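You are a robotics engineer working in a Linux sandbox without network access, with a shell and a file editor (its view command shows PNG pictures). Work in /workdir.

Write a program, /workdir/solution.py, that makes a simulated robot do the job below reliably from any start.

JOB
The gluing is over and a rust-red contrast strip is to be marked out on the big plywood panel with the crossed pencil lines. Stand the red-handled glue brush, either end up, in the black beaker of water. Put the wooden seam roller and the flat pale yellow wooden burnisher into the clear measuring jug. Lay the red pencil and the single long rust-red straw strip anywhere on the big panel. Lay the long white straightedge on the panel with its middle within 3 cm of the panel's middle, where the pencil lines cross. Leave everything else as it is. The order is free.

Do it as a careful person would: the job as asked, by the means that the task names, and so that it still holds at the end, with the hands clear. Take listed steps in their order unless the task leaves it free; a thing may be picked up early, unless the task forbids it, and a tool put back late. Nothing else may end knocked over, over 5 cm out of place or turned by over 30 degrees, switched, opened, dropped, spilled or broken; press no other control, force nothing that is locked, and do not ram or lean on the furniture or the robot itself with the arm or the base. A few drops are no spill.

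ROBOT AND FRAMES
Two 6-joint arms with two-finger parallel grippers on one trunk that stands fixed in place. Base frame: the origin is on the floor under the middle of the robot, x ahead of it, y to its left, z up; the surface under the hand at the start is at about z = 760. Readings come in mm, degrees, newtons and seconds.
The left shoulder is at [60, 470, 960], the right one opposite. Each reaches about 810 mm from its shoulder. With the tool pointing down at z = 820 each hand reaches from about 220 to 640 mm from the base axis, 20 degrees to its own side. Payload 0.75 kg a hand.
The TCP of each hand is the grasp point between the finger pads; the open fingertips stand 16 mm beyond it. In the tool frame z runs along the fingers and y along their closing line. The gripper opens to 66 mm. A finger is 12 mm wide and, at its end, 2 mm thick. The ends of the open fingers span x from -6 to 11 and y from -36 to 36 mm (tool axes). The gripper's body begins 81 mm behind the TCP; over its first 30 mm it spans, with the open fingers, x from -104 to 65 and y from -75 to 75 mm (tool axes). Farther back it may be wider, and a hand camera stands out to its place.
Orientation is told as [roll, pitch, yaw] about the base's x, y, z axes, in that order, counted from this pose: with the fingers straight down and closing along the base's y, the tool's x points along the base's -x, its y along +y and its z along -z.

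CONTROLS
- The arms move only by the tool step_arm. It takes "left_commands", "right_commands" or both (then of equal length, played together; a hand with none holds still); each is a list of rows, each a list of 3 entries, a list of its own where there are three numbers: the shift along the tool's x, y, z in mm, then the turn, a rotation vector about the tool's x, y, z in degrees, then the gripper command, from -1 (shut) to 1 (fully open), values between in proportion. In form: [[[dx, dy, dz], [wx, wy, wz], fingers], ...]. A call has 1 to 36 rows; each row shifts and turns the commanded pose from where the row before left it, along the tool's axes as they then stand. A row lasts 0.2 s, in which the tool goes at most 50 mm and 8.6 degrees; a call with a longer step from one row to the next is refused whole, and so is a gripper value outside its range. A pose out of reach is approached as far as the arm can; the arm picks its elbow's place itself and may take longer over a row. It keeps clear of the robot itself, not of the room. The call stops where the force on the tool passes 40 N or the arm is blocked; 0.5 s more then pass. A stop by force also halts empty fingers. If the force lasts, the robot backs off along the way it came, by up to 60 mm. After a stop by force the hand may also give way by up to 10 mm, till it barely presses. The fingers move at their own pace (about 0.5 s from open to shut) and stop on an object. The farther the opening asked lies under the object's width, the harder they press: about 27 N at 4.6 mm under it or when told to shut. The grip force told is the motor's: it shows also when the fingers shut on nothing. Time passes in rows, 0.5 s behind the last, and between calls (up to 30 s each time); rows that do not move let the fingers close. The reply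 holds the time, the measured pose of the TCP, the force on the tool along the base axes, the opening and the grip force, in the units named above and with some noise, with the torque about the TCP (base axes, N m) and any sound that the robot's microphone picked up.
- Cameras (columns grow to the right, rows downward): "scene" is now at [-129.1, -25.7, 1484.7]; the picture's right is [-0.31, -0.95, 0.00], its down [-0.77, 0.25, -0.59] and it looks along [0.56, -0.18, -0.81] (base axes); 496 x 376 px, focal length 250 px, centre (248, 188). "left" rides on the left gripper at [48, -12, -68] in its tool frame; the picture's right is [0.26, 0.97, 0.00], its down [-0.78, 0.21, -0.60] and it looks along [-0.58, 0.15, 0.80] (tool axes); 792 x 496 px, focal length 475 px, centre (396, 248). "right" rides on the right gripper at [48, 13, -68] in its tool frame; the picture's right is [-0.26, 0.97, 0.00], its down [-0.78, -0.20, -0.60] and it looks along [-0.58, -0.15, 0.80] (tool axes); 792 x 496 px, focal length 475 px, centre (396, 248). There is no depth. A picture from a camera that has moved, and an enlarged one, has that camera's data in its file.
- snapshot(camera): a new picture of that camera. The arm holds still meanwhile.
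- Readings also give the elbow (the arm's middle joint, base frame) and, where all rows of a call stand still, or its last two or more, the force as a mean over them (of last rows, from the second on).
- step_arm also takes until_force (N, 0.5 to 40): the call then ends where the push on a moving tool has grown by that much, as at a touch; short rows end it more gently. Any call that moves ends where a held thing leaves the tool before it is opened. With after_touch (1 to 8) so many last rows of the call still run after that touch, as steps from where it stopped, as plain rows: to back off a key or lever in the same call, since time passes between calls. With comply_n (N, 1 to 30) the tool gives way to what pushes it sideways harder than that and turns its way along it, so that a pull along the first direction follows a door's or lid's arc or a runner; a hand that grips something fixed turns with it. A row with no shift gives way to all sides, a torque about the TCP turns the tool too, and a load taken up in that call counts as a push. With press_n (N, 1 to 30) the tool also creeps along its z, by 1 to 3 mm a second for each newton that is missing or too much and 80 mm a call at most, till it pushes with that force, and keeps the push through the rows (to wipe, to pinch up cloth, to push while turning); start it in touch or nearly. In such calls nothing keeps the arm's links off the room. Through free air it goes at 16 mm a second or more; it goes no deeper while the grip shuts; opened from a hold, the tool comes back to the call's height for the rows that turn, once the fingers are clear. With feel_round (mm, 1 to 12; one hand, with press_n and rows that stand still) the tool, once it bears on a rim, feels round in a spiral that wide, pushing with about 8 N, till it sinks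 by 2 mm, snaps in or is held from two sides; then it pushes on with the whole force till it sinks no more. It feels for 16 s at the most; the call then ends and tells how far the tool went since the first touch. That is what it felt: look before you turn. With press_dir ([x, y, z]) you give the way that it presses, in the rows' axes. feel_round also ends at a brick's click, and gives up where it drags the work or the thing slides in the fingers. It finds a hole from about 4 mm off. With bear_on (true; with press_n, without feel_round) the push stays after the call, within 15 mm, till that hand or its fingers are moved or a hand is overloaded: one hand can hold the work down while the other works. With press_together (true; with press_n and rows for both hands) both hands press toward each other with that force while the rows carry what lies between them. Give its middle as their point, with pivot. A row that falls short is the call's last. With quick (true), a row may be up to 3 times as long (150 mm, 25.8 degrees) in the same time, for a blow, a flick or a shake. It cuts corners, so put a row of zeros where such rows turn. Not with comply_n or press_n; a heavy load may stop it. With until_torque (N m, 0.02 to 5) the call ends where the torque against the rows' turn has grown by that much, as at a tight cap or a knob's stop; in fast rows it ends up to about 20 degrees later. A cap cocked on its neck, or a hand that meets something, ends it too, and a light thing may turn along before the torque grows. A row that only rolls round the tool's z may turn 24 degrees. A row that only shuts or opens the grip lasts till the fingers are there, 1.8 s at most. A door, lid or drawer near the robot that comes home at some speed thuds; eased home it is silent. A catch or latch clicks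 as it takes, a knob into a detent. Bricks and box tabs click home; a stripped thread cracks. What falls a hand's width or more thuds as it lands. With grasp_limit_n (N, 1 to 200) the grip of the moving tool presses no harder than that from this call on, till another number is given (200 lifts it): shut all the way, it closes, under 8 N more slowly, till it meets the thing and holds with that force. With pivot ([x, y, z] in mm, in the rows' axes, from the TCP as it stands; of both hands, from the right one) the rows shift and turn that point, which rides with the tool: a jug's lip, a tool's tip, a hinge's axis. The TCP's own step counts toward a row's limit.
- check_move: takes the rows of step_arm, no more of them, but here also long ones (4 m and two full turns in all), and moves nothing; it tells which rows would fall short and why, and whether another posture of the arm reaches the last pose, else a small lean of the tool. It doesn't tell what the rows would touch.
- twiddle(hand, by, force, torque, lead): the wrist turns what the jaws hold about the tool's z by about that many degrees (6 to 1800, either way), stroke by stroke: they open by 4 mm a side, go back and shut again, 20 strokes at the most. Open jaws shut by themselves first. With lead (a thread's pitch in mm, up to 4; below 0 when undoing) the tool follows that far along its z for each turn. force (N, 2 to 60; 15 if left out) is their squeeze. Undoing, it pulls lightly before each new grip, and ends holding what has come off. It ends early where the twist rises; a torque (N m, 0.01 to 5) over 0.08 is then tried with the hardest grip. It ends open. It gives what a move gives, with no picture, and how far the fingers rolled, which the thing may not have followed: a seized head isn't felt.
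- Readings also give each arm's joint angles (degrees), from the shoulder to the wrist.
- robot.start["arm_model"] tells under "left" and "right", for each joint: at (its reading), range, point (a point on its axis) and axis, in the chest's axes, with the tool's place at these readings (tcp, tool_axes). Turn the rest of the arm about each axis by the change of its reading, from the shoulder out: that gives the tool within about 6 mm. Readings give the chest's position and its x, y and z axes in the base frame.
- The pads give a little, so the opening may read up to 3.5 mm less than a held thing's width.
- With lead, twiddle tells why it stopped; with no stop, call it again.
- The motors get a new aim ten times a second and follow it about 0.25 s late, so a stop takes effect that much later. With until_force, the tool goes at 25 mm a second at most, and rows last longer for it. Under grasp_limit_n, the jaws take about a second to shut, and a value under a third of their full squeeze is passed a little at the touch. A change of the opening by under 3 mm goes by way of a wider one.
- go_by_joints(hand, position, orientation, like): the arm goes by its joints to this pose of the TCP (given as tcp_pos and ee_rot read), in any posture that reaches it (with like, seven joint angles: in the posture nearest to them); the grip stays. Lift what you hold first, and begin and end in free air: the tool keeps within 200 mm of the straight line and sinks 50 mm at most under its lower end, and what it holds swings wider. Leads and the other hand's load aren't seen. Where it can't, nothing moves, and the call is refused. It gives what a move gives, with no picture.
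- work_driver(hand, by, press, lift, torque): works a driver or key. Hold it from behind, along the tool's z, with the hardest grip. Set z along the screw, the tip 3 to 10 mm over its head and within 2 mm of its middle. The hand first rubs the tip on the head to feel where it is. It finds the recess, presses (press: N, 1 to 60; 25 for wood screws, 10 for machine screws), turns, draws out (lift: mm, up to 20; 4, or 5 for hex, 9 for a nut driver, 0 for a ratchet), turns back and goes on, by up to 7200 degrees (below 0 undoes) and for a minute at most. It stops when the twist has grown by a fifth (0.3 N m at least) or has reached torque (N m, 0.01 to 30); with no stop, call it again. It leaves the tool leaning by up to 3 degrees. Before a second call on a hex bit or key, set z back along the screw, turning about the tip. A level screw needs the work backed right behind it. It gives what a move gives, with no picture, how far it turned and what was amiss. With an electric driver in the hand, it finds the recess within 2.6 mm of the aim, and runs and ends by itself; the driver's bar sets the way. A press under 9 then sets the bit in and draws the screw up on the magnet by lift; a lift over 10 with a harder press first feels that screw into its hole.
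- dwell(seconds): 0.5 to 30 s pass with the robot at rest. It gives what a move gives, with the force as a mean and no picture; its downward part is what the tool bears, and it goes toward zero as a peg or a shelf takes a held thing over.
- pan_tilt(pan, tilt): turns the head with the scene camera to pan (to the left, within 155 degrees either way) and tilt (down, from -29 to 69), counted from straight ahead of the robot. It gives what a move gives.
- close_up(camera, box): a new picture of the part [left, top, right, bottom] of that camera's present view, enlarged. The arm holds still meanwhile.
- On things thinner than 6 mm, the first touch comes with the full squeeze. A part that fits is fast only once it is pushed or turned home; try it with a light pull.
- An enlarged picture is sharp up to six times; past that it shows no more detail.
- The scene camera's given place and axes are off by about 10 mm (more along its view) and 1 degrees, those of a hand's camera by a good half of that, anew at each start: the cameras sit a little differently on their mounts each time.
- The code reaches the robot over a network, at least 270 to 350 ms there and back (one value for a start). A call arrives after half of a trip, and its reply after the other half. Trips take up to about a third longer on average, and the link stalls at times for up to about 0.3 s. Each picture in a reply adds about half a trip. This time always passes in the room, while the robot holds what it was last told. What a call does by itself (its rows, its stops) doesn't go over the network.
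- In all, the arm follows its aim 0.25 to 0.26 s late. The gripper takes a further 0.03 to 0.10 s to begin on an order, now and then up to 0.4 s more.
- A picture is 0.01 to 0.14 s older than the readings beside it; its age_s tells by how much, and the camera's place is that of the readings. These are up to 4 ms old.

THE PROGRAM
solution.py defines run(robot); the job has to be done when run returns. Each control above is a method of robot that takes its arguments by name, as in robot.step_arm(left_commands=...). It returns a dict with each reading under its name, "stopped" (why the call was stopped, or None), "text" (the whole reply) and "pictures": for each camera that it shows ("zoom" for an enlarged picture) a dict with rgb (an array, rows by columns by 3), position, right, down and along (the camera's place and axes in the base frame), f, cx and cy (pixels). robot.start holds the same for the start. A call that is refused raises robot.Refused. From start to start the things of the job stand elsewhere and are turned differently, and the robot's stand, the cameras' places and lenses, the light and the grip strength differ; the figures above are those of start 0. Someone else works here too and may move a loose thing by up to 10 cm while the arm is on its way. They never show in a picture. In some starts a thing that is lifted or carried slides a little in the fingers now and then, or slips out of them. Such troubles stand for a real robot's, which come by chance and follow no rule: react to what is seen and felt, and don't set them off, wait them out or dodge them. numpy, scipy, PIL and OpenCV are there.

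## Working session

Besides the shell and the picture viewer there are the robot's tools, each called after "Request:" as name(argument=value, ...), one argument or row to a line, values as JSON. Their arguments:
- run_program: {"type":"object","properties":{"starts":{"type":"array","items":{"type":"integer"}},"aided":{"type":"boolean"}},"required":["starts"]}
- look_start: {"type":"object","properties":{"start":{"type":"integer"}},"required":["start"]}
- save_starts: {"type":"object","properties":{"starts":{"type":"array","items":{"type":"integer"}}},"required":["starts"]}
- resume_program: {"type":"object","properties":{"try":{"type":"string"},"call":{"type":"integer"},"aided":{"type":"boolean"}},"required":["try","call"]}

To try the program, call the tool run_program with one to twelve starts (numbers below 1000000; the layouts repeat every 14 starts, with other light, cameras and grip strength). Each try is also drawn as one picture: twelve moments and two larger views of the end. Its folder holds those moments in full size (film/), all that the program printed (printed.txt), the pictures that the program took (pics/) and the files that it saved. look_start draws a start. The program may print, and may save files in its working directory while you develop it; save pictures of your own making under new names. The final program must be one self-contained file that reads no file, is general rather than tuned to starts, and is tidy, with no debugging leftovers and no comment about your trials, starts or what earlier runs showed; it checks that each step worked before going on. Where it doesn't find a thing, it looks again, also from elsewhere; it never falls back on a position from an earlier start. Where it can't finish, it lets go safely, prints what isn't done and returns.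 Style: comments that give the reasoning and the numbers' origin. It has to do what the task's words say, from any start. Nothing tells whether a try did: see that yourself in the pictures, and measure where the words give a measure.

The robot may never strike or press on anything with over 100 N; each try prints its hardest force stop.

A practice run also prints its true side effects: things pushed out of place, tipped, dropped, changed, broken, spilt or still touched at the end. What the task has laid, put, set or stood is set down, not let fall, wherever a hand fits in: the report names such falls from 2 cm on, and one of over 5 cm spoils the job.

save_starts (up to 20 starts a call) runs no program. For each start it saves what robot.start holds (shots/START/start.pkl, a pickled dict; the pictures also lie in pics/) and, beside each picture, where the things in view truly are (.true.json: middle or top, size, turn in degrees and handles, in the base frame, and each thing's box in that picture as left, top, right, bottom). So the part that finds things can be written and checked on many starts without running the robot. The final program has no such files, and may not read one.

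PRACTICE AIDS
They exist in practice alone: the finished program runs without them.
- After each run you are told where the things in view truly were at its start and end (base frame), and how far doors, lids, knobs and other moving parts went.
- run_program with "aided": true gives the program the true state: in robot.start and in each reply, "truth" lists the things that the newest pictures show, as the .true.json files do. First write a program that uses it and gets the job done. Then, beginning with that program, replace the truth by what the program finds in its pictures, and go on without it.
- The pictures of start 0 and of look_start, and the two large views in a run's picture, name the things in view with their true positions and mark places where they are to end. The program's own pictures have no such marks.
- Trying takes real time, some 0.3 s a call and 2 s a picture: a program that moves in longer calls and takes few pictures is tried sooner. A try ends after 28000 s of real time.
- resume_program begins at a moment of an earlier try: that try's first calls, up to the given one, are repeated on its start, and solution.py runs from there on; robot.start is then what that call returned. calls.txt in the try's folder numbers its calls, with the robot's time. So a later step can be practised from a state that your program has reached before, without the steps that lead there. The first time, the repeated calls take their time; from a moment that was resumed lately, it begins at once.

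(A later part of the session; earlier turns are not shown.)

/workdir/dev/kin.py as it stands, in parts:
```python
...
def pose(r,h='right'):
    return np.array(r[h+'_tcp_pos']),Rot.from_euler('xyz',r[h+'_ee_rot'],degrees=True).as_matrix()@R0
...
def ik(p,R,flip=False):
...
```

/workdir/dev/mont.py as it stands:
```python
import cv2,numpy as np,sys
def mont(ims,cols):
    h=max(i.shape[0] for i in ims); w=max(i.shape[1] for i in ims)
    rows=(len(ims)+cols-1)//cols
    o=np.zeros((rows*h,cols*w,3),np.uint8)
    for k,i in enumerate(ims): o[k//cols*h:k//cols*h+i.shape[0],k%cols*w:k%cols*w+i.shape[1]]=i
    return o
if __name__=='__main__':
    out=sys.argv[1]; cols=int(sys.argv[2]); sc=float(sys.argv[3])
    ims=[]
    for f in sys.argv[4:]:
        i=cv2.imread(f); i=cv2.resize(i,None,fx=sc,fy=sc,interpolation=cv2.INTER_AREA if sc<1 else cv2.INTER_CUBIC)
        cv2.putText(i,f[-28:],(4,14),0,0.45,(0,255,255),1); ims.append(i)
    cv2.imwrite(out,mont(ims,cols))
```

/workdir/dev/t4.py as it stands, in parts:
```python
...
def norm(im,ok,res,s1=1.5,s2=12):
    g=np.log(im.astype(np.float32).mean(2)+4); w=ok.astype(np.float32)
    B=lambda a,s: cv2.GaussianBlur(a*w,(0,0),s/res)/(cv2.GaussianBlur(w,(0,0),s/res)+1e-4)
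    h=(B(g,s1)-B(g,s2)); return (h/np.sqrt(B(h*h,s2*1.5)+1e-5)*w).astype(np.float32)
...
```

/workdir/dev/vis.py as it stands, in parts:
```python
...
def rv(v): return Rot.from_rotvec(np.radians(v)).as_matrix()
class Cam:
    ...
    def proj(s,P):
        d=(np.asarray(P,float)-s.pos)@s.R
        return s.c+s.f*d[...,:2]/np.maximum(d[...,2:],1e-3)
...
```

```bash
cd /workdir && cat > dev/t6.py <<'E'
import sys; sys.path.insert(0,'dev')
from vis import *
from kin import *
from mont import mont
import pickle
X={0:[-0.27,-5.07,1.28,0.25,0.19,-0.11],1:[-8.57,-2.53,6.41,0.05,-0.27,-0.03],3:[0.71,7.75,-7.37,-0.15,0.07,0.02],12:[6.86,-4.73,-10.26,0.35,-0.,0.06]}
ims=[]
for s in X:
    st,sc,zs,log=pickle.load(open(f'runs/005_start{s}/log.pkl','rb'))
    im=np.percentile(np.array([l[3]['rgb'] for l in log]),85,axis=0).astype(np.uint8)[...,::-1].copy()
    P,Q,r,pic=log[3]; p,R=pose(r); c=Cam(pic); x=np.array(X[s])
    print(np.array([pose(l[2])[1].T@(l[3]['position']-pose(l[2])[0]) for l in log]).std(0),np.array([pose(l[2])[1].T@(l[3]['position']-pose(l[2])[0]) for l in log]).mean(0))
    c=Cam(pic,c.pos+R@x[:3],R@rv(x[3:])@R.T@c.R)
    for sg in (-1,1):
        for xx in (-6,0,6):
            for z in (16,0):
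                u=c.proj(p+R@[xx,sg*33,z]); cv2.circle(im,tuple(u.round().astype(int)),2,(0,255,0) if z else (0,0,255),-1)
    ims.append(im)
cv2.imwrite('view/a.png',mont(ims,2))
E
python3 dev/t6.py
```

```text
[0.8 0.6 0.3] [ 47.9  12.7 -66.9]
[0.8 0.7 0.3] [ 47.7  12.6 -66.9]
[0.8 0.7 0.4] [ 47.7  12.6 -66.9]
[0.6 0.7 0.3] [ 47.5  12.2 -66.9]
```

View /workdir/view/a.png

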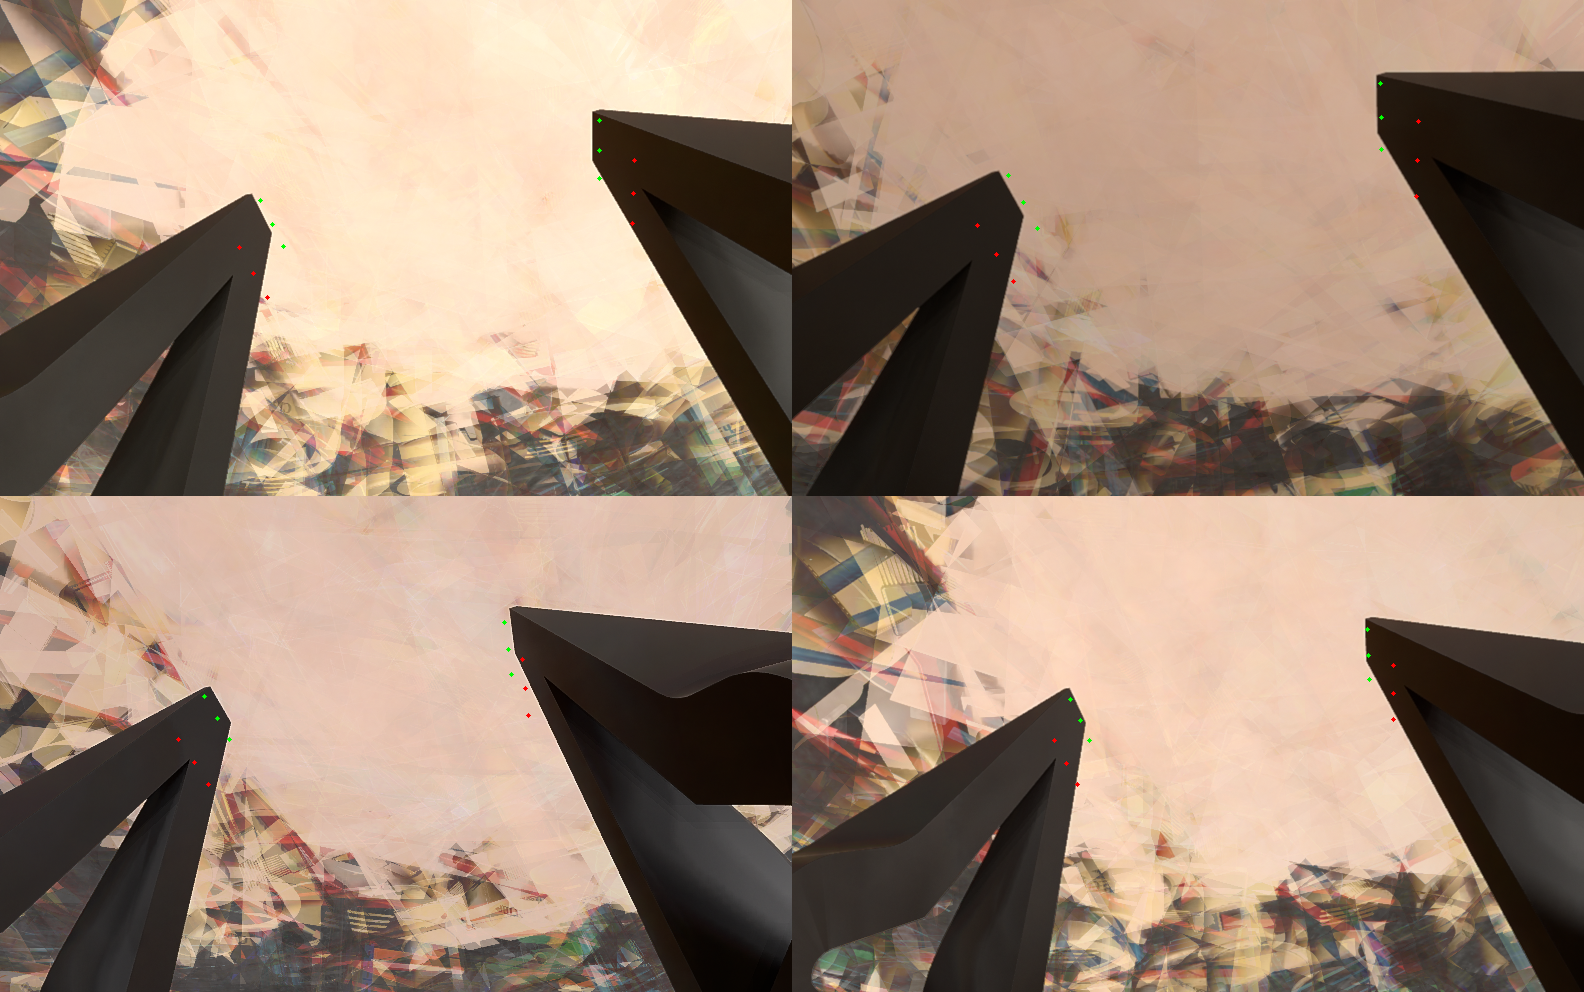

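```bash
cd /workdir && head -5 runs/005_start1/calls.txt; python3 -c "
import pickle
st,sc,zs,log=pickle.load(open('runs/005_start1/log.pkl','rb'))
print(st['left_joint angles'],log[0][2]['left_tcp_pos'],log[0][2]['left_ee_rot'],log[0][2]['left_joint angles'])
import cv2; cv2.imwrite('view/a.png',cv2.resize(sc['rgb'][...,::-1],None,fx=2,fy=2))
for l in log[:30:3]: print(l[0].round(),(l[2]['right_tcp_pos']-l[0]).round(1),l[2]['right_ft_force'],l[2]['stopped'])
"
```

```text
1 4.5 s step_arm
2 5.5 s step_arm
3 6.9 s pan_tilt
4 7.2 s snapshot
5 7.6 s close_up
[62.7, 39.0, 0.0, 24.4, 0.1, 117.4, 62.7] [288.3, 25.8, 1100.2] [0.4, 0.3, -0.1] [62.8, 44.2, 0.0, 12.0, 0.1, 124.3, 62.7]
[ 423. -525.  933.] [2.6 2.3 3.8] [2.9, 1.0, 6.8] None
[ 540. -271.  965.] [ 0.  -0.5 -1.4] [-24.8, -18.6, -5.6] None
[ 491. -343.  986.] [-1.1  0.5  0. ] [-17.5, -3.6, -7.2] None
[ 434. -519.  930.] [ 2.3  1.1 -6.3] [14.5, 2.9, -3.2] None
[ 582. -343.  979.] [ -0.5   1.  -25.2] [-0.5, 0.4, -8.1] None
[ 388. -306.  948.] [ 1.9  1.2 -7.4] [11.3, 6.1, -1.5] None
[ 556. -332.  985.] [-1.1  0.8 -1.5] [-19.4, -6.3, -6.3] None
[ 421. -142.  980.] [ -0.2   1.2 -14.8] [17.7, 17.5, 3.1] None
[ 475. -437.  998.] [  3.4   0.5 -10.3] [20.9, 2.6, 3.2] None
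[ 540. -367.  971.] [  2.    1.6 -11.5] [20.9, 3.4, 1.5] None
```

View /workdir/view/a.png

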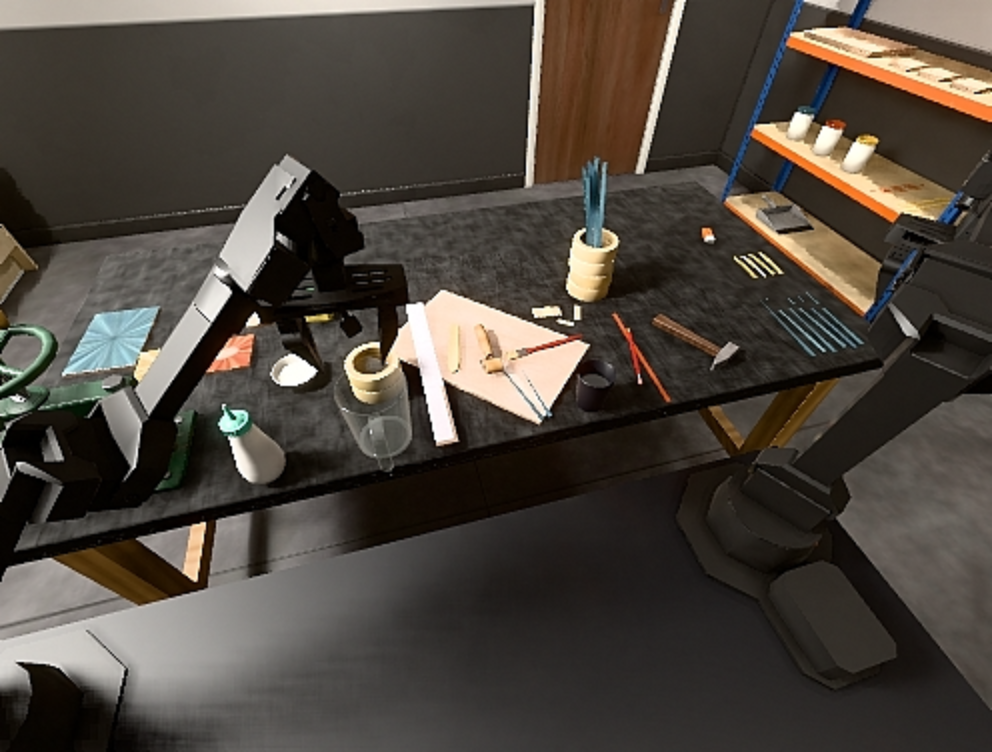

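```bash
cd /workdir && cat > dev/t7.py <<'E'
import sys; sys.path.insert(0,'dev')
from kin import *
import pickle
np.set_printoptions(precision=2)
for s in (1,12):
    st,sc,zs,log=pickle.load(open(f'runs/005_start{s}/log.pkl','rb')); last=None
    for P,Q,r,pic in log[:17]:
        q=ik(P,Q); qr=ik(*pose(r))
        if last is not None: print(np.round(q-last).astype(int),'\t',qr-q,'\t',np.round(q[1:3]))
        last=q
    print()
E
python3 dev/t7.py
```

```text
[36 -7 -4  0 11 88] 	 [-0.15  1.24  0.52  0.13 -0.24 -0.31] 	 [ -1. 103.]
[  6  10  10  28 -57  15] 	 [-0.24 -0.47 -0.16  0.84  0.24 -1.03] 	 [  9. 113.]
[   3   35  -64  -65   79 -188] 	 [-0.19  0.01  0.06  0.48 -0.11  0.12] 	 [44. 49.]
[-12   7 -19  38  -2  74] 	 [ 0.19  0.84 -1.28 -0.09  0.71 -0.36] 	 [51. 30.]
[ -7 -46  72 -21 -25  14] 	 [ 0.11  1.66 -0.53  0.37  0.28 -0.43] 	 [  5. 102.]
[  0  13 -23  21   9 -53] 	 [-0.03 -0.14  0.22  0.3  -0.01 -0.23] 	 [18. 79.]
[ 14 -11  15 -15 -19 146] 	 [-0.12  1.6  -0.33  0.01  0.23 -0.37] 	 [ 8. 95.]
[ 0 12 -9 15 10 31] 	 [ 0.04 -0.55  0.94 -0.15 -0.63 -0.5 ] 	 [20. 86.]
[ -23  -25   45  -53  -39 -166] 	 [-0.15  1.31 -0.53  0.77 -0.39 -0.57] 	 [ -4. 131.]
[ 13  45 -84  53  57 -31] 	 [-0.21 -0.11  0.33  0.   -0.23 -0.06] 	 [40. 48.]
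[ 21   3   4 -20  -3 249] 	 [-0.24  0.03 -0.44  0.15  0.29 -0.47] 	 [43. 51.]
[-28  -3  -6  20   6 -36] 	 [ 0.08  2.28  0.74  0.08 -0.51  0.14] 	 [40. 45.]
[  8   1  -1   0   1 -29] 	 [-0.25  1.61 -0.53  0.07  0.53  0.06] 	 [41. 43.]
[ 16 -27  49 -19 -32 -66] 	 [-0.22  1.68 -0.31  0.21  0.3  -0.33] 	 [14. 92.]
[-11  -9  13  19   6  90] 	 [ 0.12  1.44 -0.38 -0.18 -0.17 -0.38] 	 [  5. 106.]
[ 18   8 -15   0   6  -9] 	 [-0.3  -0.49  0.78  0.08 -0.17  0.19] 	 [13. 91.]

[36 -7 -4  0 11 88] 	 [-0.05  1.14  0.51  0.09 -0.34 -0.1 ] 	 [ -1. 103.]
[  6  10  10  28 -57  15] 	 [-0.09 -0.32 -0.55 -0.52  0.51  0.11] 	 [  9. 113.]
[   3   35  -64  -65   79 -188] 	 [-0.01 -0.73  1.11  0.39 -0.48  0.39] 	 [44. 49.]
[-12   7 -19  38  -2  74] 	 [ 0.16 -0.4   0.45  0.14  0.21 -0.35] 	 [51. 30.]
[ -7 -46  72 -21 -25  14] 	 [-0.1   1.61 -0.36  0.24 -0.09 -0.25] 	 [  5. 102.]
[  0  13 -23  21   9 -53] 	 [-0.01 -0.65  1.    0.06 -0.64 -0.07] 	 [18. 79.]
[ 14 -11  15 -15 -19 146] 	 [-0.08  1.68 -0.3   0.25  0.46 -0.23] 	 [ 8. 95.]
[25  2 -1 18 -7 36] 	 [ 0.14 -0.36  0.72 -0.71 -0.17  0.17] 	 [10. 93.]
[-25  10  -7  -3  17  -5] 	 [ 0.05 -0.67  0.42  0.11 -0.13 -0.27] 	 [20. 86.]
[ -23  -25   45  -53  -39 -166] 	 [-0.14  1.2  -0.34  0.8   0.05 -0.07] 	 [ -4. 131.]
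[ 35  47 -80  34  54 219] 	 [-0.22 -0.35  0.6  -0.08 -0.32 -0.36] 	 [43. 51.]
[-20  -2  -8  20   7 -65] 	 [ 0.03  1.25 -0.43 -0.02  0.29  0.03] 	 [41. 43.]
[ 16 -27  49 -19 -32 -66] 	 [-0.3   1.74 -0.58  0.13  0.27 -0.05] 	 [14. 92.]
[-11  -9  13  19   6  90] 	 [ 0.09  1.45 -0.29  0.02 -0.06 -0.38] 	 [  5. 106.]
[ 18   8 -15   0   6  -9] 	 [-0.1  -0.37  0.69 -0.13 -0.66  0.54] 	 [13. 91.]
[-19 -26  40 -15 -30  50] 	 [-0.11  0.78  0.11  0.25 -0.05 -0.3 ] 	 [-13. 131.]
```

```bash
cd /workdir && df -h . | tail -1 && mkdir -p src && cat > src/a_base.py <<'E'
"""Clears the gluing tools away and sets the panel up for marking out.

The right arm does all the work. The scene camera gives a top-down map of the bench, scaled
and levelled on the panel. The hand camera, matched against that map, gives the arm's joint
errors, so that the fingers can be put where the map says. Each thing is then looked for
afresh, picked, carried, set down and checked, until a last look finds nothing left to do.

Units are mm and degrees. Places are in the map's frame, which is the base frame to within
the scene camera's error.
"""
import cv2
import numpy as np
from scipy import ndimage
from scipy.optimize import least_squares, minimize
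from scipy.spatial.transform import Rotation

TABLE = 760.0                  # bench top, as given
PANEL = TABLE + 9.0            # top of the 9 mm plywood
PANEL_HALF = (200.0, 125.0)    # the panel measures 400 x 250
UP = np.array([0.0, 0.0, 1.0])


class Setback(Exception):
    """A step did not work out; the thing is looked for and tried again."""


# ---------------------------------------------------------------- geometry

def rot(axis, deg):
    c, s = np.cos(np.radians(deg)), np.sin(np.radians(deg))
    if axis == 'x':
        return np.array([[1, 0, 0], [0, c, -s], [0, s, c]])
    if axis == 'y':
        return np.array([[c, 0, s], [0, 1, 0], [-s, 0, c]])
    return np.array([[c, -s, 0], [s, c, 0], [0, 0, 1]])


def turn(vector):
    """Rotation matrix of a rotation vector in degrees."""
    return cv2.Rodrigues(np.radians(np.asarray(vector, float)))[0]


def turn_of(R):
    return np.degrees(Rotation.from_matrix(R).as_rotvec())


def unit(deg):
    return np.stack([np.cos(np.radians(deg)), np.sin(np.radians(deg))], -1)


def bearing(v):
    return np.degrees(np.arctan2(v[1], v[0]))


def wrap(deg, period=360):
    return (deg + period / 2) % period - period / 2


def length(v):
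    return np.linalg.norm(v, axis=-1)


def at_height(xy, z):
    xy = np.asarray(xy, float)
    return np.concatenate([xy, np.broadcast_to(z, xy.shape[:-1])[..., None]], -1)


TOOL_DOWN = np.diag([-1.0, 1.0, -1.0])     # tool axes at orientation [0, 0, 0]


def pointing(heading, lean=0.0, toward=0.0):
    """Fingers down, hand camera looking to `heading`, then the tips swung by `lean` to `toward`."""
    return rot('z', toward) @ rot('y', -lean) @ rot('z', heading - toward) @ TOOL_DOWN


# ---------------------------------------------------------------- cameras and maps

class View:
    """One picture with its pinhole camera."""

    def __init__(self, picture, place=None, axes=None):
        self.picture = picture
        self.rgb = picture['rgb']
        self.f = picture['f']
        self.centre = np.array([picture['cx'], picture['cy']]) - 0.5
        self.place = np.array(picture['position'], float) if place is None else place
        if axes is None:
            told = np.array([picture['right'], picture['down'], picture['along']]).T
            axes = Rotation.from_matrix(told).as_matrix()
        self.axes = axes
        self.clear = None          # pixels that the robot's own fingers do not hide

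    def pixel(self, points):
        d = (np.asarray(points, float) - self.place) @ self.axes
        return self.centre + self.f * d[..., :2] / np.maximum(d[..., 2:], 1e-3)

    def ray(self, pixels):
        u = (np.asarray(pixels, float) - self.centre) / self.f
        return np.concatenate([u, np.ones_like(u[..., :1])], -1) @ self.axes.T

    def margin(self, pixels):
        """How many pixels inside the picture; not above 0 where outside or hidden."""
        h, w = self.rgb.shape[:2]
        u, v = pixels[..., 0], pixels[..., 1]
        inside = np.minimum(np.minimum(u, w - 1 - u), np.minimum(v, h - 1 - v))
        if self.clear is not None:
            inside = inside * self.clear[v.clip(0, h - 1).astype(int), u.clip(0, w - 1).astype(int)]
        return inside


def along_ray(origin, direction, z):
    return origin + direction * ((z - origin[2]) / direction[..., 2])[..., None]


def sample(image, pixels):
    """Bilinear values at an array of pixels with at least two leading axes."""
    flat = np.clip(pixels, -9, 9999).astype(np.float32).reshape(len(pixels), -1, 2)
    values = cv2.remap(image, flat, None, cv2.INTER_LINEAR, borderMode=cv2.BORDER_REPLICATE)
    return values.reshape(pixels.shape[:-1] + image.shape[2:])


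def blur(image, sigma):
    return cv2.GaussianBlur(image.astype(np.float32), (0, 0), sigma)


def grow(mask, radius):
    size = 2 * int(round(radius)) + 1
    return cv2.dilate(mask.astype(np.uint8), cv2.getStructuringElement(cv2.MORPH_ELLIPSE, (size, size))) > 0


class Grid:
    """A top-down raster: columns run along x, rows along y."""

    def __init__(self, low, high, step):
        self.low, self.step = np.array(low, float), step
        nx, ny = np.ceil((np.array(high) - self.low) / step).astype(int)
        self.shape = (ny, nx)
        self.xy = np.stack(np.meshgrid(np.arange(nx), np.arange(ny)), -1) * step + self.low

    def cell(self, points):
        return (np.asarray(points)[..., :2] - self.low) / self.step

    def place(self, cells):
        return np.asarray(cells) * self.step + self.low

    def read(self, raster, points):
        c = np.rint(self.cell(points)).astype(int)
        return raster[c[..., 1].clip(0, self.shape[0] - 1), c[..., 0].clip(0, self.shape[1] - 1)]

    def drape(self, views, z, images=None):
        """The views (or images made of them) projected on the plane z and blended; and where seen."""
        total, weight = 0.0, np.zeros(self.shape, np.float32)
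        points = at_height(self.xy, z)
        for view, image in zip(views, images or [v.rgb for v in views]):
            pixels = view.pixel(points)
            w = np.clip(view.margin(pixels) - 1, 0, None).astype(np.float32) ** 2
            total = total + sample(image, pixels).reshape(self.shape + (-1,)) * w[..., None]
            weight += w
        return total / np.maximum(weight, 1e-6)[..., None], weight > 0


# What the right arm can work on, with room around it.
BENCH_LOW, BENCH_HIGH = (200, -780), (900, 280)

E
cat > src/b_arm.py <<'E'

# ---------------------------------------------------------------- the right arm

# Links, from robot.start["arm_model"]: upper arm 300 long with a 60 offset, forearm 300, hand 200.
SHOULDER = np.array([60.0, -470.0, 960.0])
UPPER_ARM = np.array([60.0, 0.0, 300.0])
FOREARM, HAND = 300.0, 200.0
WRIST_TO_TOOL = np.array([[0.0, 0, 1], [0, 1, 0], [-1, 0, 0]])
# The joints' ranges less a margin; the elbow and the wrist are also kept from straightening,
# where the joints would have to race to follow a Cartesian row.
LOWEST = np.array([-60, -60, 27, -150, 14, -166.0])
HIGHEST = np.array([120, 64, 165, 150, 120, 166.0])
# Friction makes each joint rest behind its command by about LAG, and its weight makes it sag.
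LAG = np.array([0.15, 0.95, 0.55, 0.2, 0.3, 0.25])
SAG = np.array([0.0, 0.5, 0.2, 0.0, 0.0, 0.0])
FULL_OPENING = 66.0
TIP = 16.0                     # the fingertips stand this far beyond the TCP
PARKED = (np.array([300.0, -530, 1080]), pointing(0))     # clear of the scene camera's view


def forward(q):
    """TCP, tool axes, elbow and wrist for six joint angles."""
    upper = rot('z', q[0]) @ rot('y', q[1])
    elbow = SHOULDER + upper @ UPPER_ARM
    fore = upper @ rot('y', q[2] - 90)
    wrist = elbow + FOREARM * fore[:, 0]
    hand = fore @ rot('x', q[3]) @ rot('y', q[4]) @ rot('x', q[5])
    return wrist + HAND * hand[:, 0], hand @ WRIST_TO_TOOL, elbow, wrist


def inverse(p, R):
    """Joint angles with the elbow up and the wrist bent down; stretched out if p is too far."""
    w = p - HAND * R[:, 2] - SHOULDER
    upper = length(UPPER_ARM)
    d = np.clip(length(w), 50, upper + FOREARM - 0.01)
    offset = np.degrees(np.arctan2(UPPER_ARM[0], UPPER_ARM[2]))
    at_shoulder = np.degrees(np.arccos((upper ** 2 + d * d - FOREARM ** 2) / (2 * upper * d)))
    at_elbow = np.degrees(np.arccos((upper ** 2 + FOREARM ** 2 - d * d) / (2 * upper * FOREARM)))
    q = [bearing(w), 90 - bearing([length(w[:2]), w[2]]) - at_shoulder - offset, 180 - at_elbow + offset]
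    M = (rot('z', q[0]) @ rot('y', q[1] + q[2] - 90)).T @ R @ WRIST_TO_TOOL.T
    wrist = [np.arctan2(M[1, 0], -M[2, 0]), np.arccos(np.clip(M[0, 0], -1, 1)), np.arctan2(M[0, 1], M[0, 2])]
    return np.r_[q, np.degrees(wrist)]


def leeway(q):
    """Degrees to the nearest joint limit; below 0 if one is passed."""
    return min((q - LOWEST).min(), (HIGHEST - q).min())


def told_pose(reply, hand):
    R = Rotation.from_euler('xyz', reply[hand + '_ee_rot'], degrees=True).as_matrix() @ TOOL_DOWN
    return np.array(reply[hand + '_tcp_pos'], float), R


def rows_between(start, end, fingers, mm=45.0, deg=8.0):
    """step_arm rows along the straight line from one pose to another."""
    (p, R), (p_end, R_end) = start, end
    w = turn_of(R.T @ R_end)
    n = int(max(1, np.ceil(length(p_end - p) / mm), np.ceil(length(w) / deg)))
    return [[((R @ turn(w * i / n)).T @ (p_end - p) / n).tolist(), (w / n).tolist(), fingers]
            for i in range(n)]


class Arm:
    """The right arm: where it truly is, and moves that make up for its friction."""

    # The error model: six joint offsets, shift and turn of the hand camera on its mount, shift
    # and turn of the arm's base in the map. These are the sizes expected of them.
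    SPREAD = np.r_[[3.0] * 6, [6.0] * 3, [0.7] * 3, [15.0] * 3, [0.4, 0.4, 1.0]]

    def __init__(self, robot):
        self.robot = robot
        self.errors = np.zeros(18)
        self.fingers = 1.0
        self.note(robot.start)
        p, R = told_pose(robot.start, 'right')
        camera = View(robot.start['pictures']['right'])
        self.mount = (R.T @ (camera.place - p), R.T @ camera.axes)
        self.resume()

    def note(self, reply):
        self.q = inverse(*told_pose(reply, 'right'))
        self.opening = reply['right_opening']
        self.force = np.array(reply['right_ft_force'])

    def resume(self):
        """At the start and after a stop the command stands where the arm is."""
        self.command = self.q.copy()
        self.sense = np.zeros(6)

    def true_pose(self, q, errors=None):
        e = self.errors if errors is None else errors
        p, R = forward(q + e[:6])[:2]
        base = turn(e[15:])
        return SHOULDER + e[12:15] + base @ (p - SHOULDER), base @ R

    def joints(self, p, R):
        """The readings at which the tool truly has this pose."""
        base = turn(self.errors[15:]).T
        return inverse(SHOULDER + base @ (p - SHOULDER - self.errors[12:15]), base @ R) - self.errors[:6]

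    @property
    def pose(self):
        return self.true_pose(self.q)

    def camera_pose(self, q, errors=None):
        e = self.errors if errors is None else errors
        p, R = self.true_pose(q, e)
        return p + R @ (self.mount[0] + e[6:9]), R @ turn(e[9:12]) @ self.mount[1]

    def view(self, shot):
        """A shot of the hand camera, placed by the error model, with the fingers masked out."""
        picture, q, opening = shot
        view = View(picture, *self.camera_pose(q))
        p, R = self.true_pose(q)
        clear = np.ones(view.rgb.shape[:2], np.uint8)
        slack = 2 if self.errors.any() else 9       # the mount's error, until it is known
        for side in (-1, 1):
            corners = [(2.5 + x * (half + slack), side * (opening / 2 + y), z)
                       for z, half, thick in ((TIP + slack, 6, 3), (-40, 24, 34))
                       for x in (-1, 1) for y in (-slack, thick + slack)]
            outline = cv2.convexHull(view.pixel(p + np.array(corners) @ R.T).clip(-9999, 9999).astype(np.int32))
            cv2.fillConvexPoly(clear, outline, 0)
        view.clear = clear
        return view

    def shoot(self):
        """A hand picture, with the joint angles that go with the camera place told in it."""
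        picture = self.robot.snapshot(camera='right')['pictures']['right']
        told = View(picture)
        R = told.axes @ self.mount[1].T
        return picture, inverse(told.place - R @ self.mount[0], R), self.opening

    def play(self, rows, **options):
        for first in range(0, len(rows), 36):
            reply = self.robot.step_arm(right_commands=rows[first:first + 36], **options)
            self.note(reply)
            if reply['stopped']:
                self.resume()
                raise Setback('the arm was stopped: %s' % reply['stopped'])

    def follow(self, path, rest=1):
        """Through these joint angles, one a row, each command led by the joint's lag."""
        rows, last = [], self.q
        for q in path:
            # A joint takes up its lag the other way over 0.3 degrees, so that noise does not.
            self.sense = np.clip(self.sense + (q - last) / 0.3, -1, 1)
            command = q + LAG * self.sense - SAG
            rows += rows_between(forward(self.command)[:2], forward(command)[:2], self.fingers)
            self.command, last = command, q
        self.play(rows + [[[0, 0, 0], [0, 0, 0], self.fingers]] * rest)

    def swing_path(self, start, end, mm=32.0):
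        """Joint-linear steps short enough for one row each."""
        (p, R), (p_end, R_end) = forward(start)[:2], forward(end)[:2]
        n = int(max(1, np.ceil(np.abs(end - start).max() / 6.5), np.ceil(length(p_end - p) / mm),
                    np.ceil(length(turn_of(R.T @ R_end)) / 7)))
        return [start + (end - start) * i / n for i in range(1, n + 1)]

    def line_path(self, start, end, mm):
        (p, R), (p_end, R_end) = start, end
        w = turn_of(R.T @ R_end)
        n = int(max(1, np.ceil(length(p_end - p) / mm), np.ceil(length(w) / 4)))
        return [self.joints(p + (p_end - p) * i / n, R @ turn(w * i / n)) for i in range(1, n + 1)]

    def swing(self, p, R):
        self.follow(self.swing_path(self.q, self.joints(p, R)))

    def grip(self, opening, rows=2):
        self.fingers = float(np.clip(2 * opening / FULL_OPENING - 1, -1, 1))
        self.play([[[0, 0, 0], [0, 0, 0], self.fingers]] * rows)


def withdraw_left_hand(robot):
    """The left hand has no part in the job; if it hangs over the work it goes back to its side."""
    p, R = told_pose(robot.start, 'left')
    if p[1] < 350:
        # Near its own base and high, where nothing on the bench reaches.
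        rows = rows_between((p, R), (np.array([200.0, 300, 1130]), R), 1.0, mm=25)
        robot.step_arm(left_commands=rows)

E
cat > src/c_map.py <<'E'

# ---------------------------------------------------------------- the map and the arm's errors

class Scene:
    """The head camera, with its pose corrected on the panel."""

    def __init__(self, robot):
        self.robot = robot
        self.rise, self.tilt = 0.0, np.eye(3)
        # The head stays like this throughout, so that one correction holds for all pictures.
        robot.pan_tilt(pan=-12, tilt=48)
        self.whole = robot.snapshot(camera='scene')['pictures']['scene']

    def view(self, picture):
        told = View(picture)
        return View(picture, told.place + self.rise * UP, self.tilt @ told.axes)

    def look(self, point, half_width=200):
        whole = self.view(self.whole)
        h, w = whole.rgb.shape[:2]
        half = whole.f * half_width / ((point - whole.place) @ whole.axes[:, 2]) * np.array([1, h / w])
        middle = np.clip(whole.pixel(point), half, np.array([w, h]) - half - 1)
        box = [int(round(v)) for v in np.r_[middle - half, middle + half]]
        return self.view(self.robot.close_up(camera='scene', box=box)['pictures']['zoom'])

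    def survey(self):
        """Six overlapping close-ups of the bench, about 1 mm to the pixel."""
        return [self.look(np.array([x, y, TABLE]))
                for x, ys in ((400, (-550, -240, 70)), (690, (-590, -270, 50))) for y in ys]

    def level(self, views):
        """Finds the panel. Its known size and right angles tell this camera's height and tilt."""
        grid = Grid(BENCH_LOW, BENCH_HIGH, 4)
        rgb, seen = grid.drape(views, PANEL)
        r, g, b = rgb.transpose(2, 0, 1)
        vote = -1.0 * (seen & (rgb.mean(2) < 110))
        vote[(r > 150) & (b > 0.62 * r) & (b < 0.93 * r) & (g - b < 0.62 * (r - b))] = 1
        best = (-np.inf,)
        for angle in range(0, 180, 2):
            shape = np.zeros((131, 131), np.float32)
            for rim, value in ((12, -0.7), (0, 1)):
                size = tuple((np.array(PANEL_HALF) + rim) * 2 / grid.step)
                corners = np.rint(16 * cv2.boxPoints(((65, 65), size, angle))).astype(np.int32)
                cv2.fillConvexPoly(shape, corners, value, shift=4)
            score = cv2.filter2D(vote.astype(np.float32), -1, shape, borderType=cv2.BORDER_CONSTANT)
            best = max(best, (score.max(), cv2.minMaxLoc(score)[3], angle))
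        x = np.r_[grid.place(best[1]), best[2], 0, 0, 0]       # middle, angle, rise, two tilts
        origin = View(self.whole).place
        for reach in (30, 18, 10, 8):
            rays, sides = panel_edges([self.view(v.picture) for v in views], x[:2], x[2], reach)
            if np.bincount(sides, minlength=4).min() < (3 if reach < 15 else 0) or len(sides) < 40:
                raise Setback('the panel is not to be seen')
            rays = rays @ self.tilt
            spread = np.array([20, 2, 2] if reach < 15 else [3, 0.2, 0.2])

            def misfit(x):
                edge = along_ray(origin + x[3] * UP, rays @ turn([x[4], x[5], 0]).T, PANEL)[:, :2]
                out = ((edge - x[:2]) * unit(x[2] + 90 * sides)).sum(1) - np.take(PANEL_HALF, sides % 2)
                return np.r_[out, x[3:] / spread]

            x = least_squares(misfit, x, loss='soft_l1', f_scale=0.5).x
            self.rise, self.tilt = x[3], turn([x[4], x[5], 0])
        return Panel(x[:2], x[2])


class Panel:
    def __init__(self, middle, angle):
        self.middle, self.angle = middle, angle

    def inset(self, points):
        """How far points lie inside the panel's edge; below 0 outside."""
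        own = (np.asarray(points)[..., :2] - self.middle) @ np.array([unit(self.angle), unit(self.angle + 90)]).T
        return (np.array(PANEL_HALF) - np.abs(own)).min(-1)

    def floor(self, points):
        return np.where(self.inset(points) > 0, PANEL, TABLE)


def panel_edges(views, middle, angle, reach):
    """Rays through the panel's top edge, where bare wood gives way to the dark bench, and their sides."""
    rays, sides = [], []
    across = np.arange(-reach, reach, 0.25)
    for side in range(4):
        out, along = unit(angle + 90 * side), unit(angle + 90 * side + 90)
        stations = np.arange(12 - PANEL_HALF[1 - side % 2], PANEL_HALF[1 - side % 2] - 11, 6)
        points = at_height(middle + out * (PANEL_HALF[side % 2] + across[:, None])
                           + along * stations[:, None, None], PANEL)
        for view in views:
            pixels = view.pixel(points)
            colours = sample(view.rgb.astype(np.float32), pixels)
            for i in np.nonzero((view.margin(pixels) > 2).all(1))[0]:
                level = colours[i].mean(1)
                wood = np.median(level[:12])
                r, _, b = colours[i, :12].mean(0)
                if wood < 120 or level[:12].std() > 6 or level[-8:].mean() > 0.45 * wood or not 0.6 < b / r < 0.93:
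                    continue
                # The first fall in brightness is the top edge; the plywood's side may follow it.
                near = np.abs(np.arange(len(level)) - np.argmax(level < 0.86 * wood)) <= 6
                weight = np.clip(-np.gradient(level), 0, None) ** 2 * near
                rays.append(weight @ points[i] / weight.sum() - view.place)
                sides.append(side)
    return np.array(rays), np.array(sides, int)


def bench_grain(grid, views):
    """The dark bench top's mottling at unit contrast, and where it is to be seen."""
    rgb, seen = grid.drape(views, TABLE, [blur(v.rgb, 1.1) for v in views])
    bare = seen & ~grow((np.ptp(rgb, axis=2) > 22) | (rgb.mean(2) > 115), 5 / grid.step)
    # Seen at less than 30 degrees the mottling is too smeared to match.
    bare &= length(grid.xy - views[0].place[:2]) < 1.8 * (views[0].place[2] - TABLE)

    def mean(image, mm):
        return blur(image * bare, mm / grid.step) / (blur(bare, mm / grid.step) + 1e-4)

    level = np.log(rgb.mean(2) + 4)
    detail = mean(level, 1.5) - mean(level, 12)
    return (detail / np.sqrt(mean(detail ** 2, 18) + 1e-5) * bare).astype(np.float32), bare


class Calibration:
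    """Fits the arm's error model so that the hand camera sees the bench as the map has it."""

    # TCP, then the arguments of pointing(). These poses bend every joint both ways and show
    # the bench from all sides; the fingertips stay over 220 mm above it.
    POSES = [((330, -520, 1050), 0, 0, 0), ((520, -350, 1010), -80, 25, 60), ((470, -200, 1020), -25, 25, -10),
             ((410, -130, 1030), 25, 0, 0), ((340, -30, 1040), 55, 10, 100), ((450, -40, 1010), 140, 25, 60),
             ((300, -230, 1060), 95, 0, 0), ((520, -430, 1010), 150, 10, 0), ((400, -580, 1010), 75, 20, -60),
             ((300, -330, 1010), -15, 20, 130), ((330, -420, 1000), -60, 0, 0)]

    def __init__(self, arm, views):
        self.arm = arm
        self.grid = Grid(np.array(BENCH_LOW) - 100, np.array(BENCH_HIGH) + 100, 2)
        self.grain, self.bare = bench_grain(self.grid, views)
        self.shots, self.pairs = [], []

    def match(self, shot, half, reach):
        """Pixels of a shot, and the places on the map where their patches of bench lie."""
        view = self.arm.view(shot)
        grain, bare = bench_grain(self.grid, [view])
        seen, found = [], []
        edge = half + reach
        for y in range(edge, self.grid.shape[0] - edge, 12):
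            for x in range(edge, self.grid.shape[1] - edge, 12):
                patch = np.s_[y - half:y + half + 1, x - half:x + half + 1]
                if not bare[y, x] or bare[patch].mean() < 0.6 or self.bare[patch].mean() < 0.4:
                    continue
                score = cv2.matchTemplate(self.grain[y - edge:y + edge + 1, x - edge:x + edge + 1],
                                          grain[patch], cv2.TM_CCORR_NORMED)
                _, peak, _, (i, j) = cv2.minMaxLoc(score)
                if peak < 0.35 or not (0 < i < 2 * reach and 0 < j < 2 * reach):
                    continue
                fine = [(a - c) / (2 * (a - 2 * b + c) - 1e-9) for a, b, c in (score[j, i - 1:i + 2], score[j - 1:j + 2, i])]
                middle = np.argwhere(bare[patch]).mean(0)[::-1] + [x - half, y - half]
                seen.append(middle)
                found.append(middle + [i - reach, j - reach] + fine)
        if len(seen) < 10:
            return None
        seen, found = self.grid.place(seen), self.grid.place(found)
        # True matches all agree on one mapping of the plane.
        agree = cv2.findHomography(seen, found, cv2.RANSAC, 3.0 if reach > 10 else 1.5)[1]
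        if agree is None or agree.sum() < 10:
            return None
        agree = agree[:, 0] > 0
        return shot[1], view.ray(view.pixel(at_height(seen[agree], TABLE))) @ view.axes, found[agree]

    def misses(self, errors, pair):
        q, rays, found = pair
        place, axes = self.arm.camera_pose(q, errors)
        return along_ray(place, rays @ axes.T, TABLE)[:, :2] - found

    def fit(self, scale):
        """Returns how many shots the model explains to 1.5 mm."""
        def misfit(errors):
            # The patches of one shot overlap and share its errors, so a shot counts as about 20 of them.
            each = [self.misses(errors, pair).ravel() * min(1, np.sqrt(20 / len(pair[2]))) for pair in self.pairs]
            return np.concatenate(each + [0.5 * errors / Arm.SPREAD])

        self.arm.errors = least_squares(misfit, self.arm.errors, loss='cauchy', f_scale=scale).x
        return sum(np.median(length(self.misses(self.arm.errors, pair))) < 1.5 for pair in self.pairs)

    def solve(self):
        # The first search covers the 6 degrees that the hand may be off; later ones only refine.
        for half, reach, scale in ((22, 26, 5.0), (20, 12, 2.0), (16, 4, 0.7)):
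            self.pairs = [pair for pair in (self.match(shot, half, reach) for shot in self.shots) if pair]
            good = self.fit(scale) if self.pairs else 0
        return good

    def run(self):
        for shift in ((0, 0, 0), (-30, 25, 30)):       # a second round, from elsewhere, if need be
            for p, *orientation in self.POSES:
                self.arm.swing(np.add(p, shift), pointing(*orientation))
                self.shots.append(self.arm.shoot())
            if self.solve() >= 6:
                return
        raise Setback('the hand camera could not be matched to the bench')

E
cat > dev/rec.py <<'E'
import pickle,cv2,numpy as np,glob,os
def pack(r):
    r=dict(r)
    if r.get('pictures'): r['pictures']={k:dict(p,rgb=cv2.imencode('.png',p['rgb'])[1]) for k,p in r['pictures'].items()}
    return r
def unpack(r):
    r=dict(r)
    if r.get('pictures'): r['pictures']={k:dict(p,rgb=cv2.imdecode(p['rgb'],1)) for k,p in r['pictures'].items()}
    return r
class Rec:
    def __init__(s,robot):
        s.r=robot; s.start=robot.start; s.Refused=robot.Refused; s.f=open('rec.pkl','wb'); s.n=0; pickle.dump(('start',{},pack(robot.start)),s.f)
    def __getattr__(s,name):
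        def call(**k):
            r=getattr(s.r,name)(**k); s.n+=1; s.last=r; pickle.dump((name,k,pack(r)),s.f); s.f.flush(); return r
        return call
def load(d):
    out=[]; f=open(d+'/rec.pkl','rb')
    while True:
        try: out.append(pickle.load(f))
        except EOFError: return out
class End(BaseException): pass
class Replay:
    class Refused(Exception): pass
    def __init__(s,d): s.log=load(d); s.start=unpack(s.log[0][2]); s.n=0
    def __getattr__(s,name):
        def call(**k):
            s.n+=1
            if s.n>=len(s.log): raise End('end of record')
            if s.log[s.n][0]!=name: raise End(f'diverged at {s.n}: {name} vs {s.log[s.n][0]}')
            s.last=unpack(s.log[s.n][2]); return s.last
        return call
def source(): return ''.join(open(f).read() for f in sorted(glob.glob('/workdir/src/*.py')))
def lib():
    import types; m=types.ModuleType('sol'); open('/tmp/sol_%d.py'%os.getpid(),'w').write(source()); exec(compile(source(),'/tmp/sol_%d.py'%os.getpid(),'exec'),m.__dict__); return m
E
cat > solution.py <<'E'
import sys; sys.path.insert(0,'/workdir/dev')
import rec,numpy as np
S=rec.lib()
def run(robot):
    robot=rec.Rec(robot)
    arm=S.Arm(robot); S.withdraw_left_hand(robot); arm.swing(*S.PARKED)
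    sc=S.Scene(robot); v=sc.survey(); panel=sc.level(v); v=[sc.view(k.picture) for k in v]
    cal=S.Calibration(arm,v); cal.run()
    print(len(cal.shots),[round(float(np.median(S.length(cal.misses(arm.errors,p)))),1) for p in cal.pairs])
E
python3 - <<'E'
import sys; sys.path.insert(0,'/workdir/dev')
import rec,numpy as np
S=rec.lib()
for sh in ((0,0,0),(-30,25,30)):
  for p,*o in S.Calibration.POSES:
    q=S.inverse(np.add(p,sh),S.pointing(*o)); print(q.round(),round(S.leeway(q)))
E
```

```text
/dev/vda        252G  1.7G   80G   3% /
[-10. -16. 109.   0.  87. -10.] 33
[ 6. 13. 87. 22. 67. 80.] 51
[ 41.  15.  81. -21.  69.  71.] 49
[44. 27. 57.  0. 96. 19.] 24
[55. 29. 52.  7. 92.  0.] 25
[ 46.  29.  61.   7.  65. -96.] 34
[ 45.  -4.  95.   0.  89. -50.] 31
[   5.   14.   82.   -1.   74. -144.] 22
[ -9.  -8. 111. -17.  65. -79.] 51
[ 17. -10. 113.  18.  85.  29.] 35
[ 10. -15. 117.   0.  77.  70.] 43
[ -6. -22. 108.   0.  94.  -6.] 26
[10.  7. 89. 20. 69. 86.] 51
[ 46.  14.  78. -21.  75.  74.] 45
[ 49.  28.  51.   0. 102.  24.] 18
[ 59.  33.  40.   7. 100.   6.] 13
[ 50.  29.  56.   4.  71. -90.] 29
[ 52.  -4.  89.   0.  95. -43.] 25
[   9.    8.   84.   -2.   78. -140.] 26
[ -5. -15. 112. -17.  72. -77.] 45
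[ 24. -15. 112.  19.  89.  37.] 31
[ 17. -20. 116.   0.  84.  77.] 36
```

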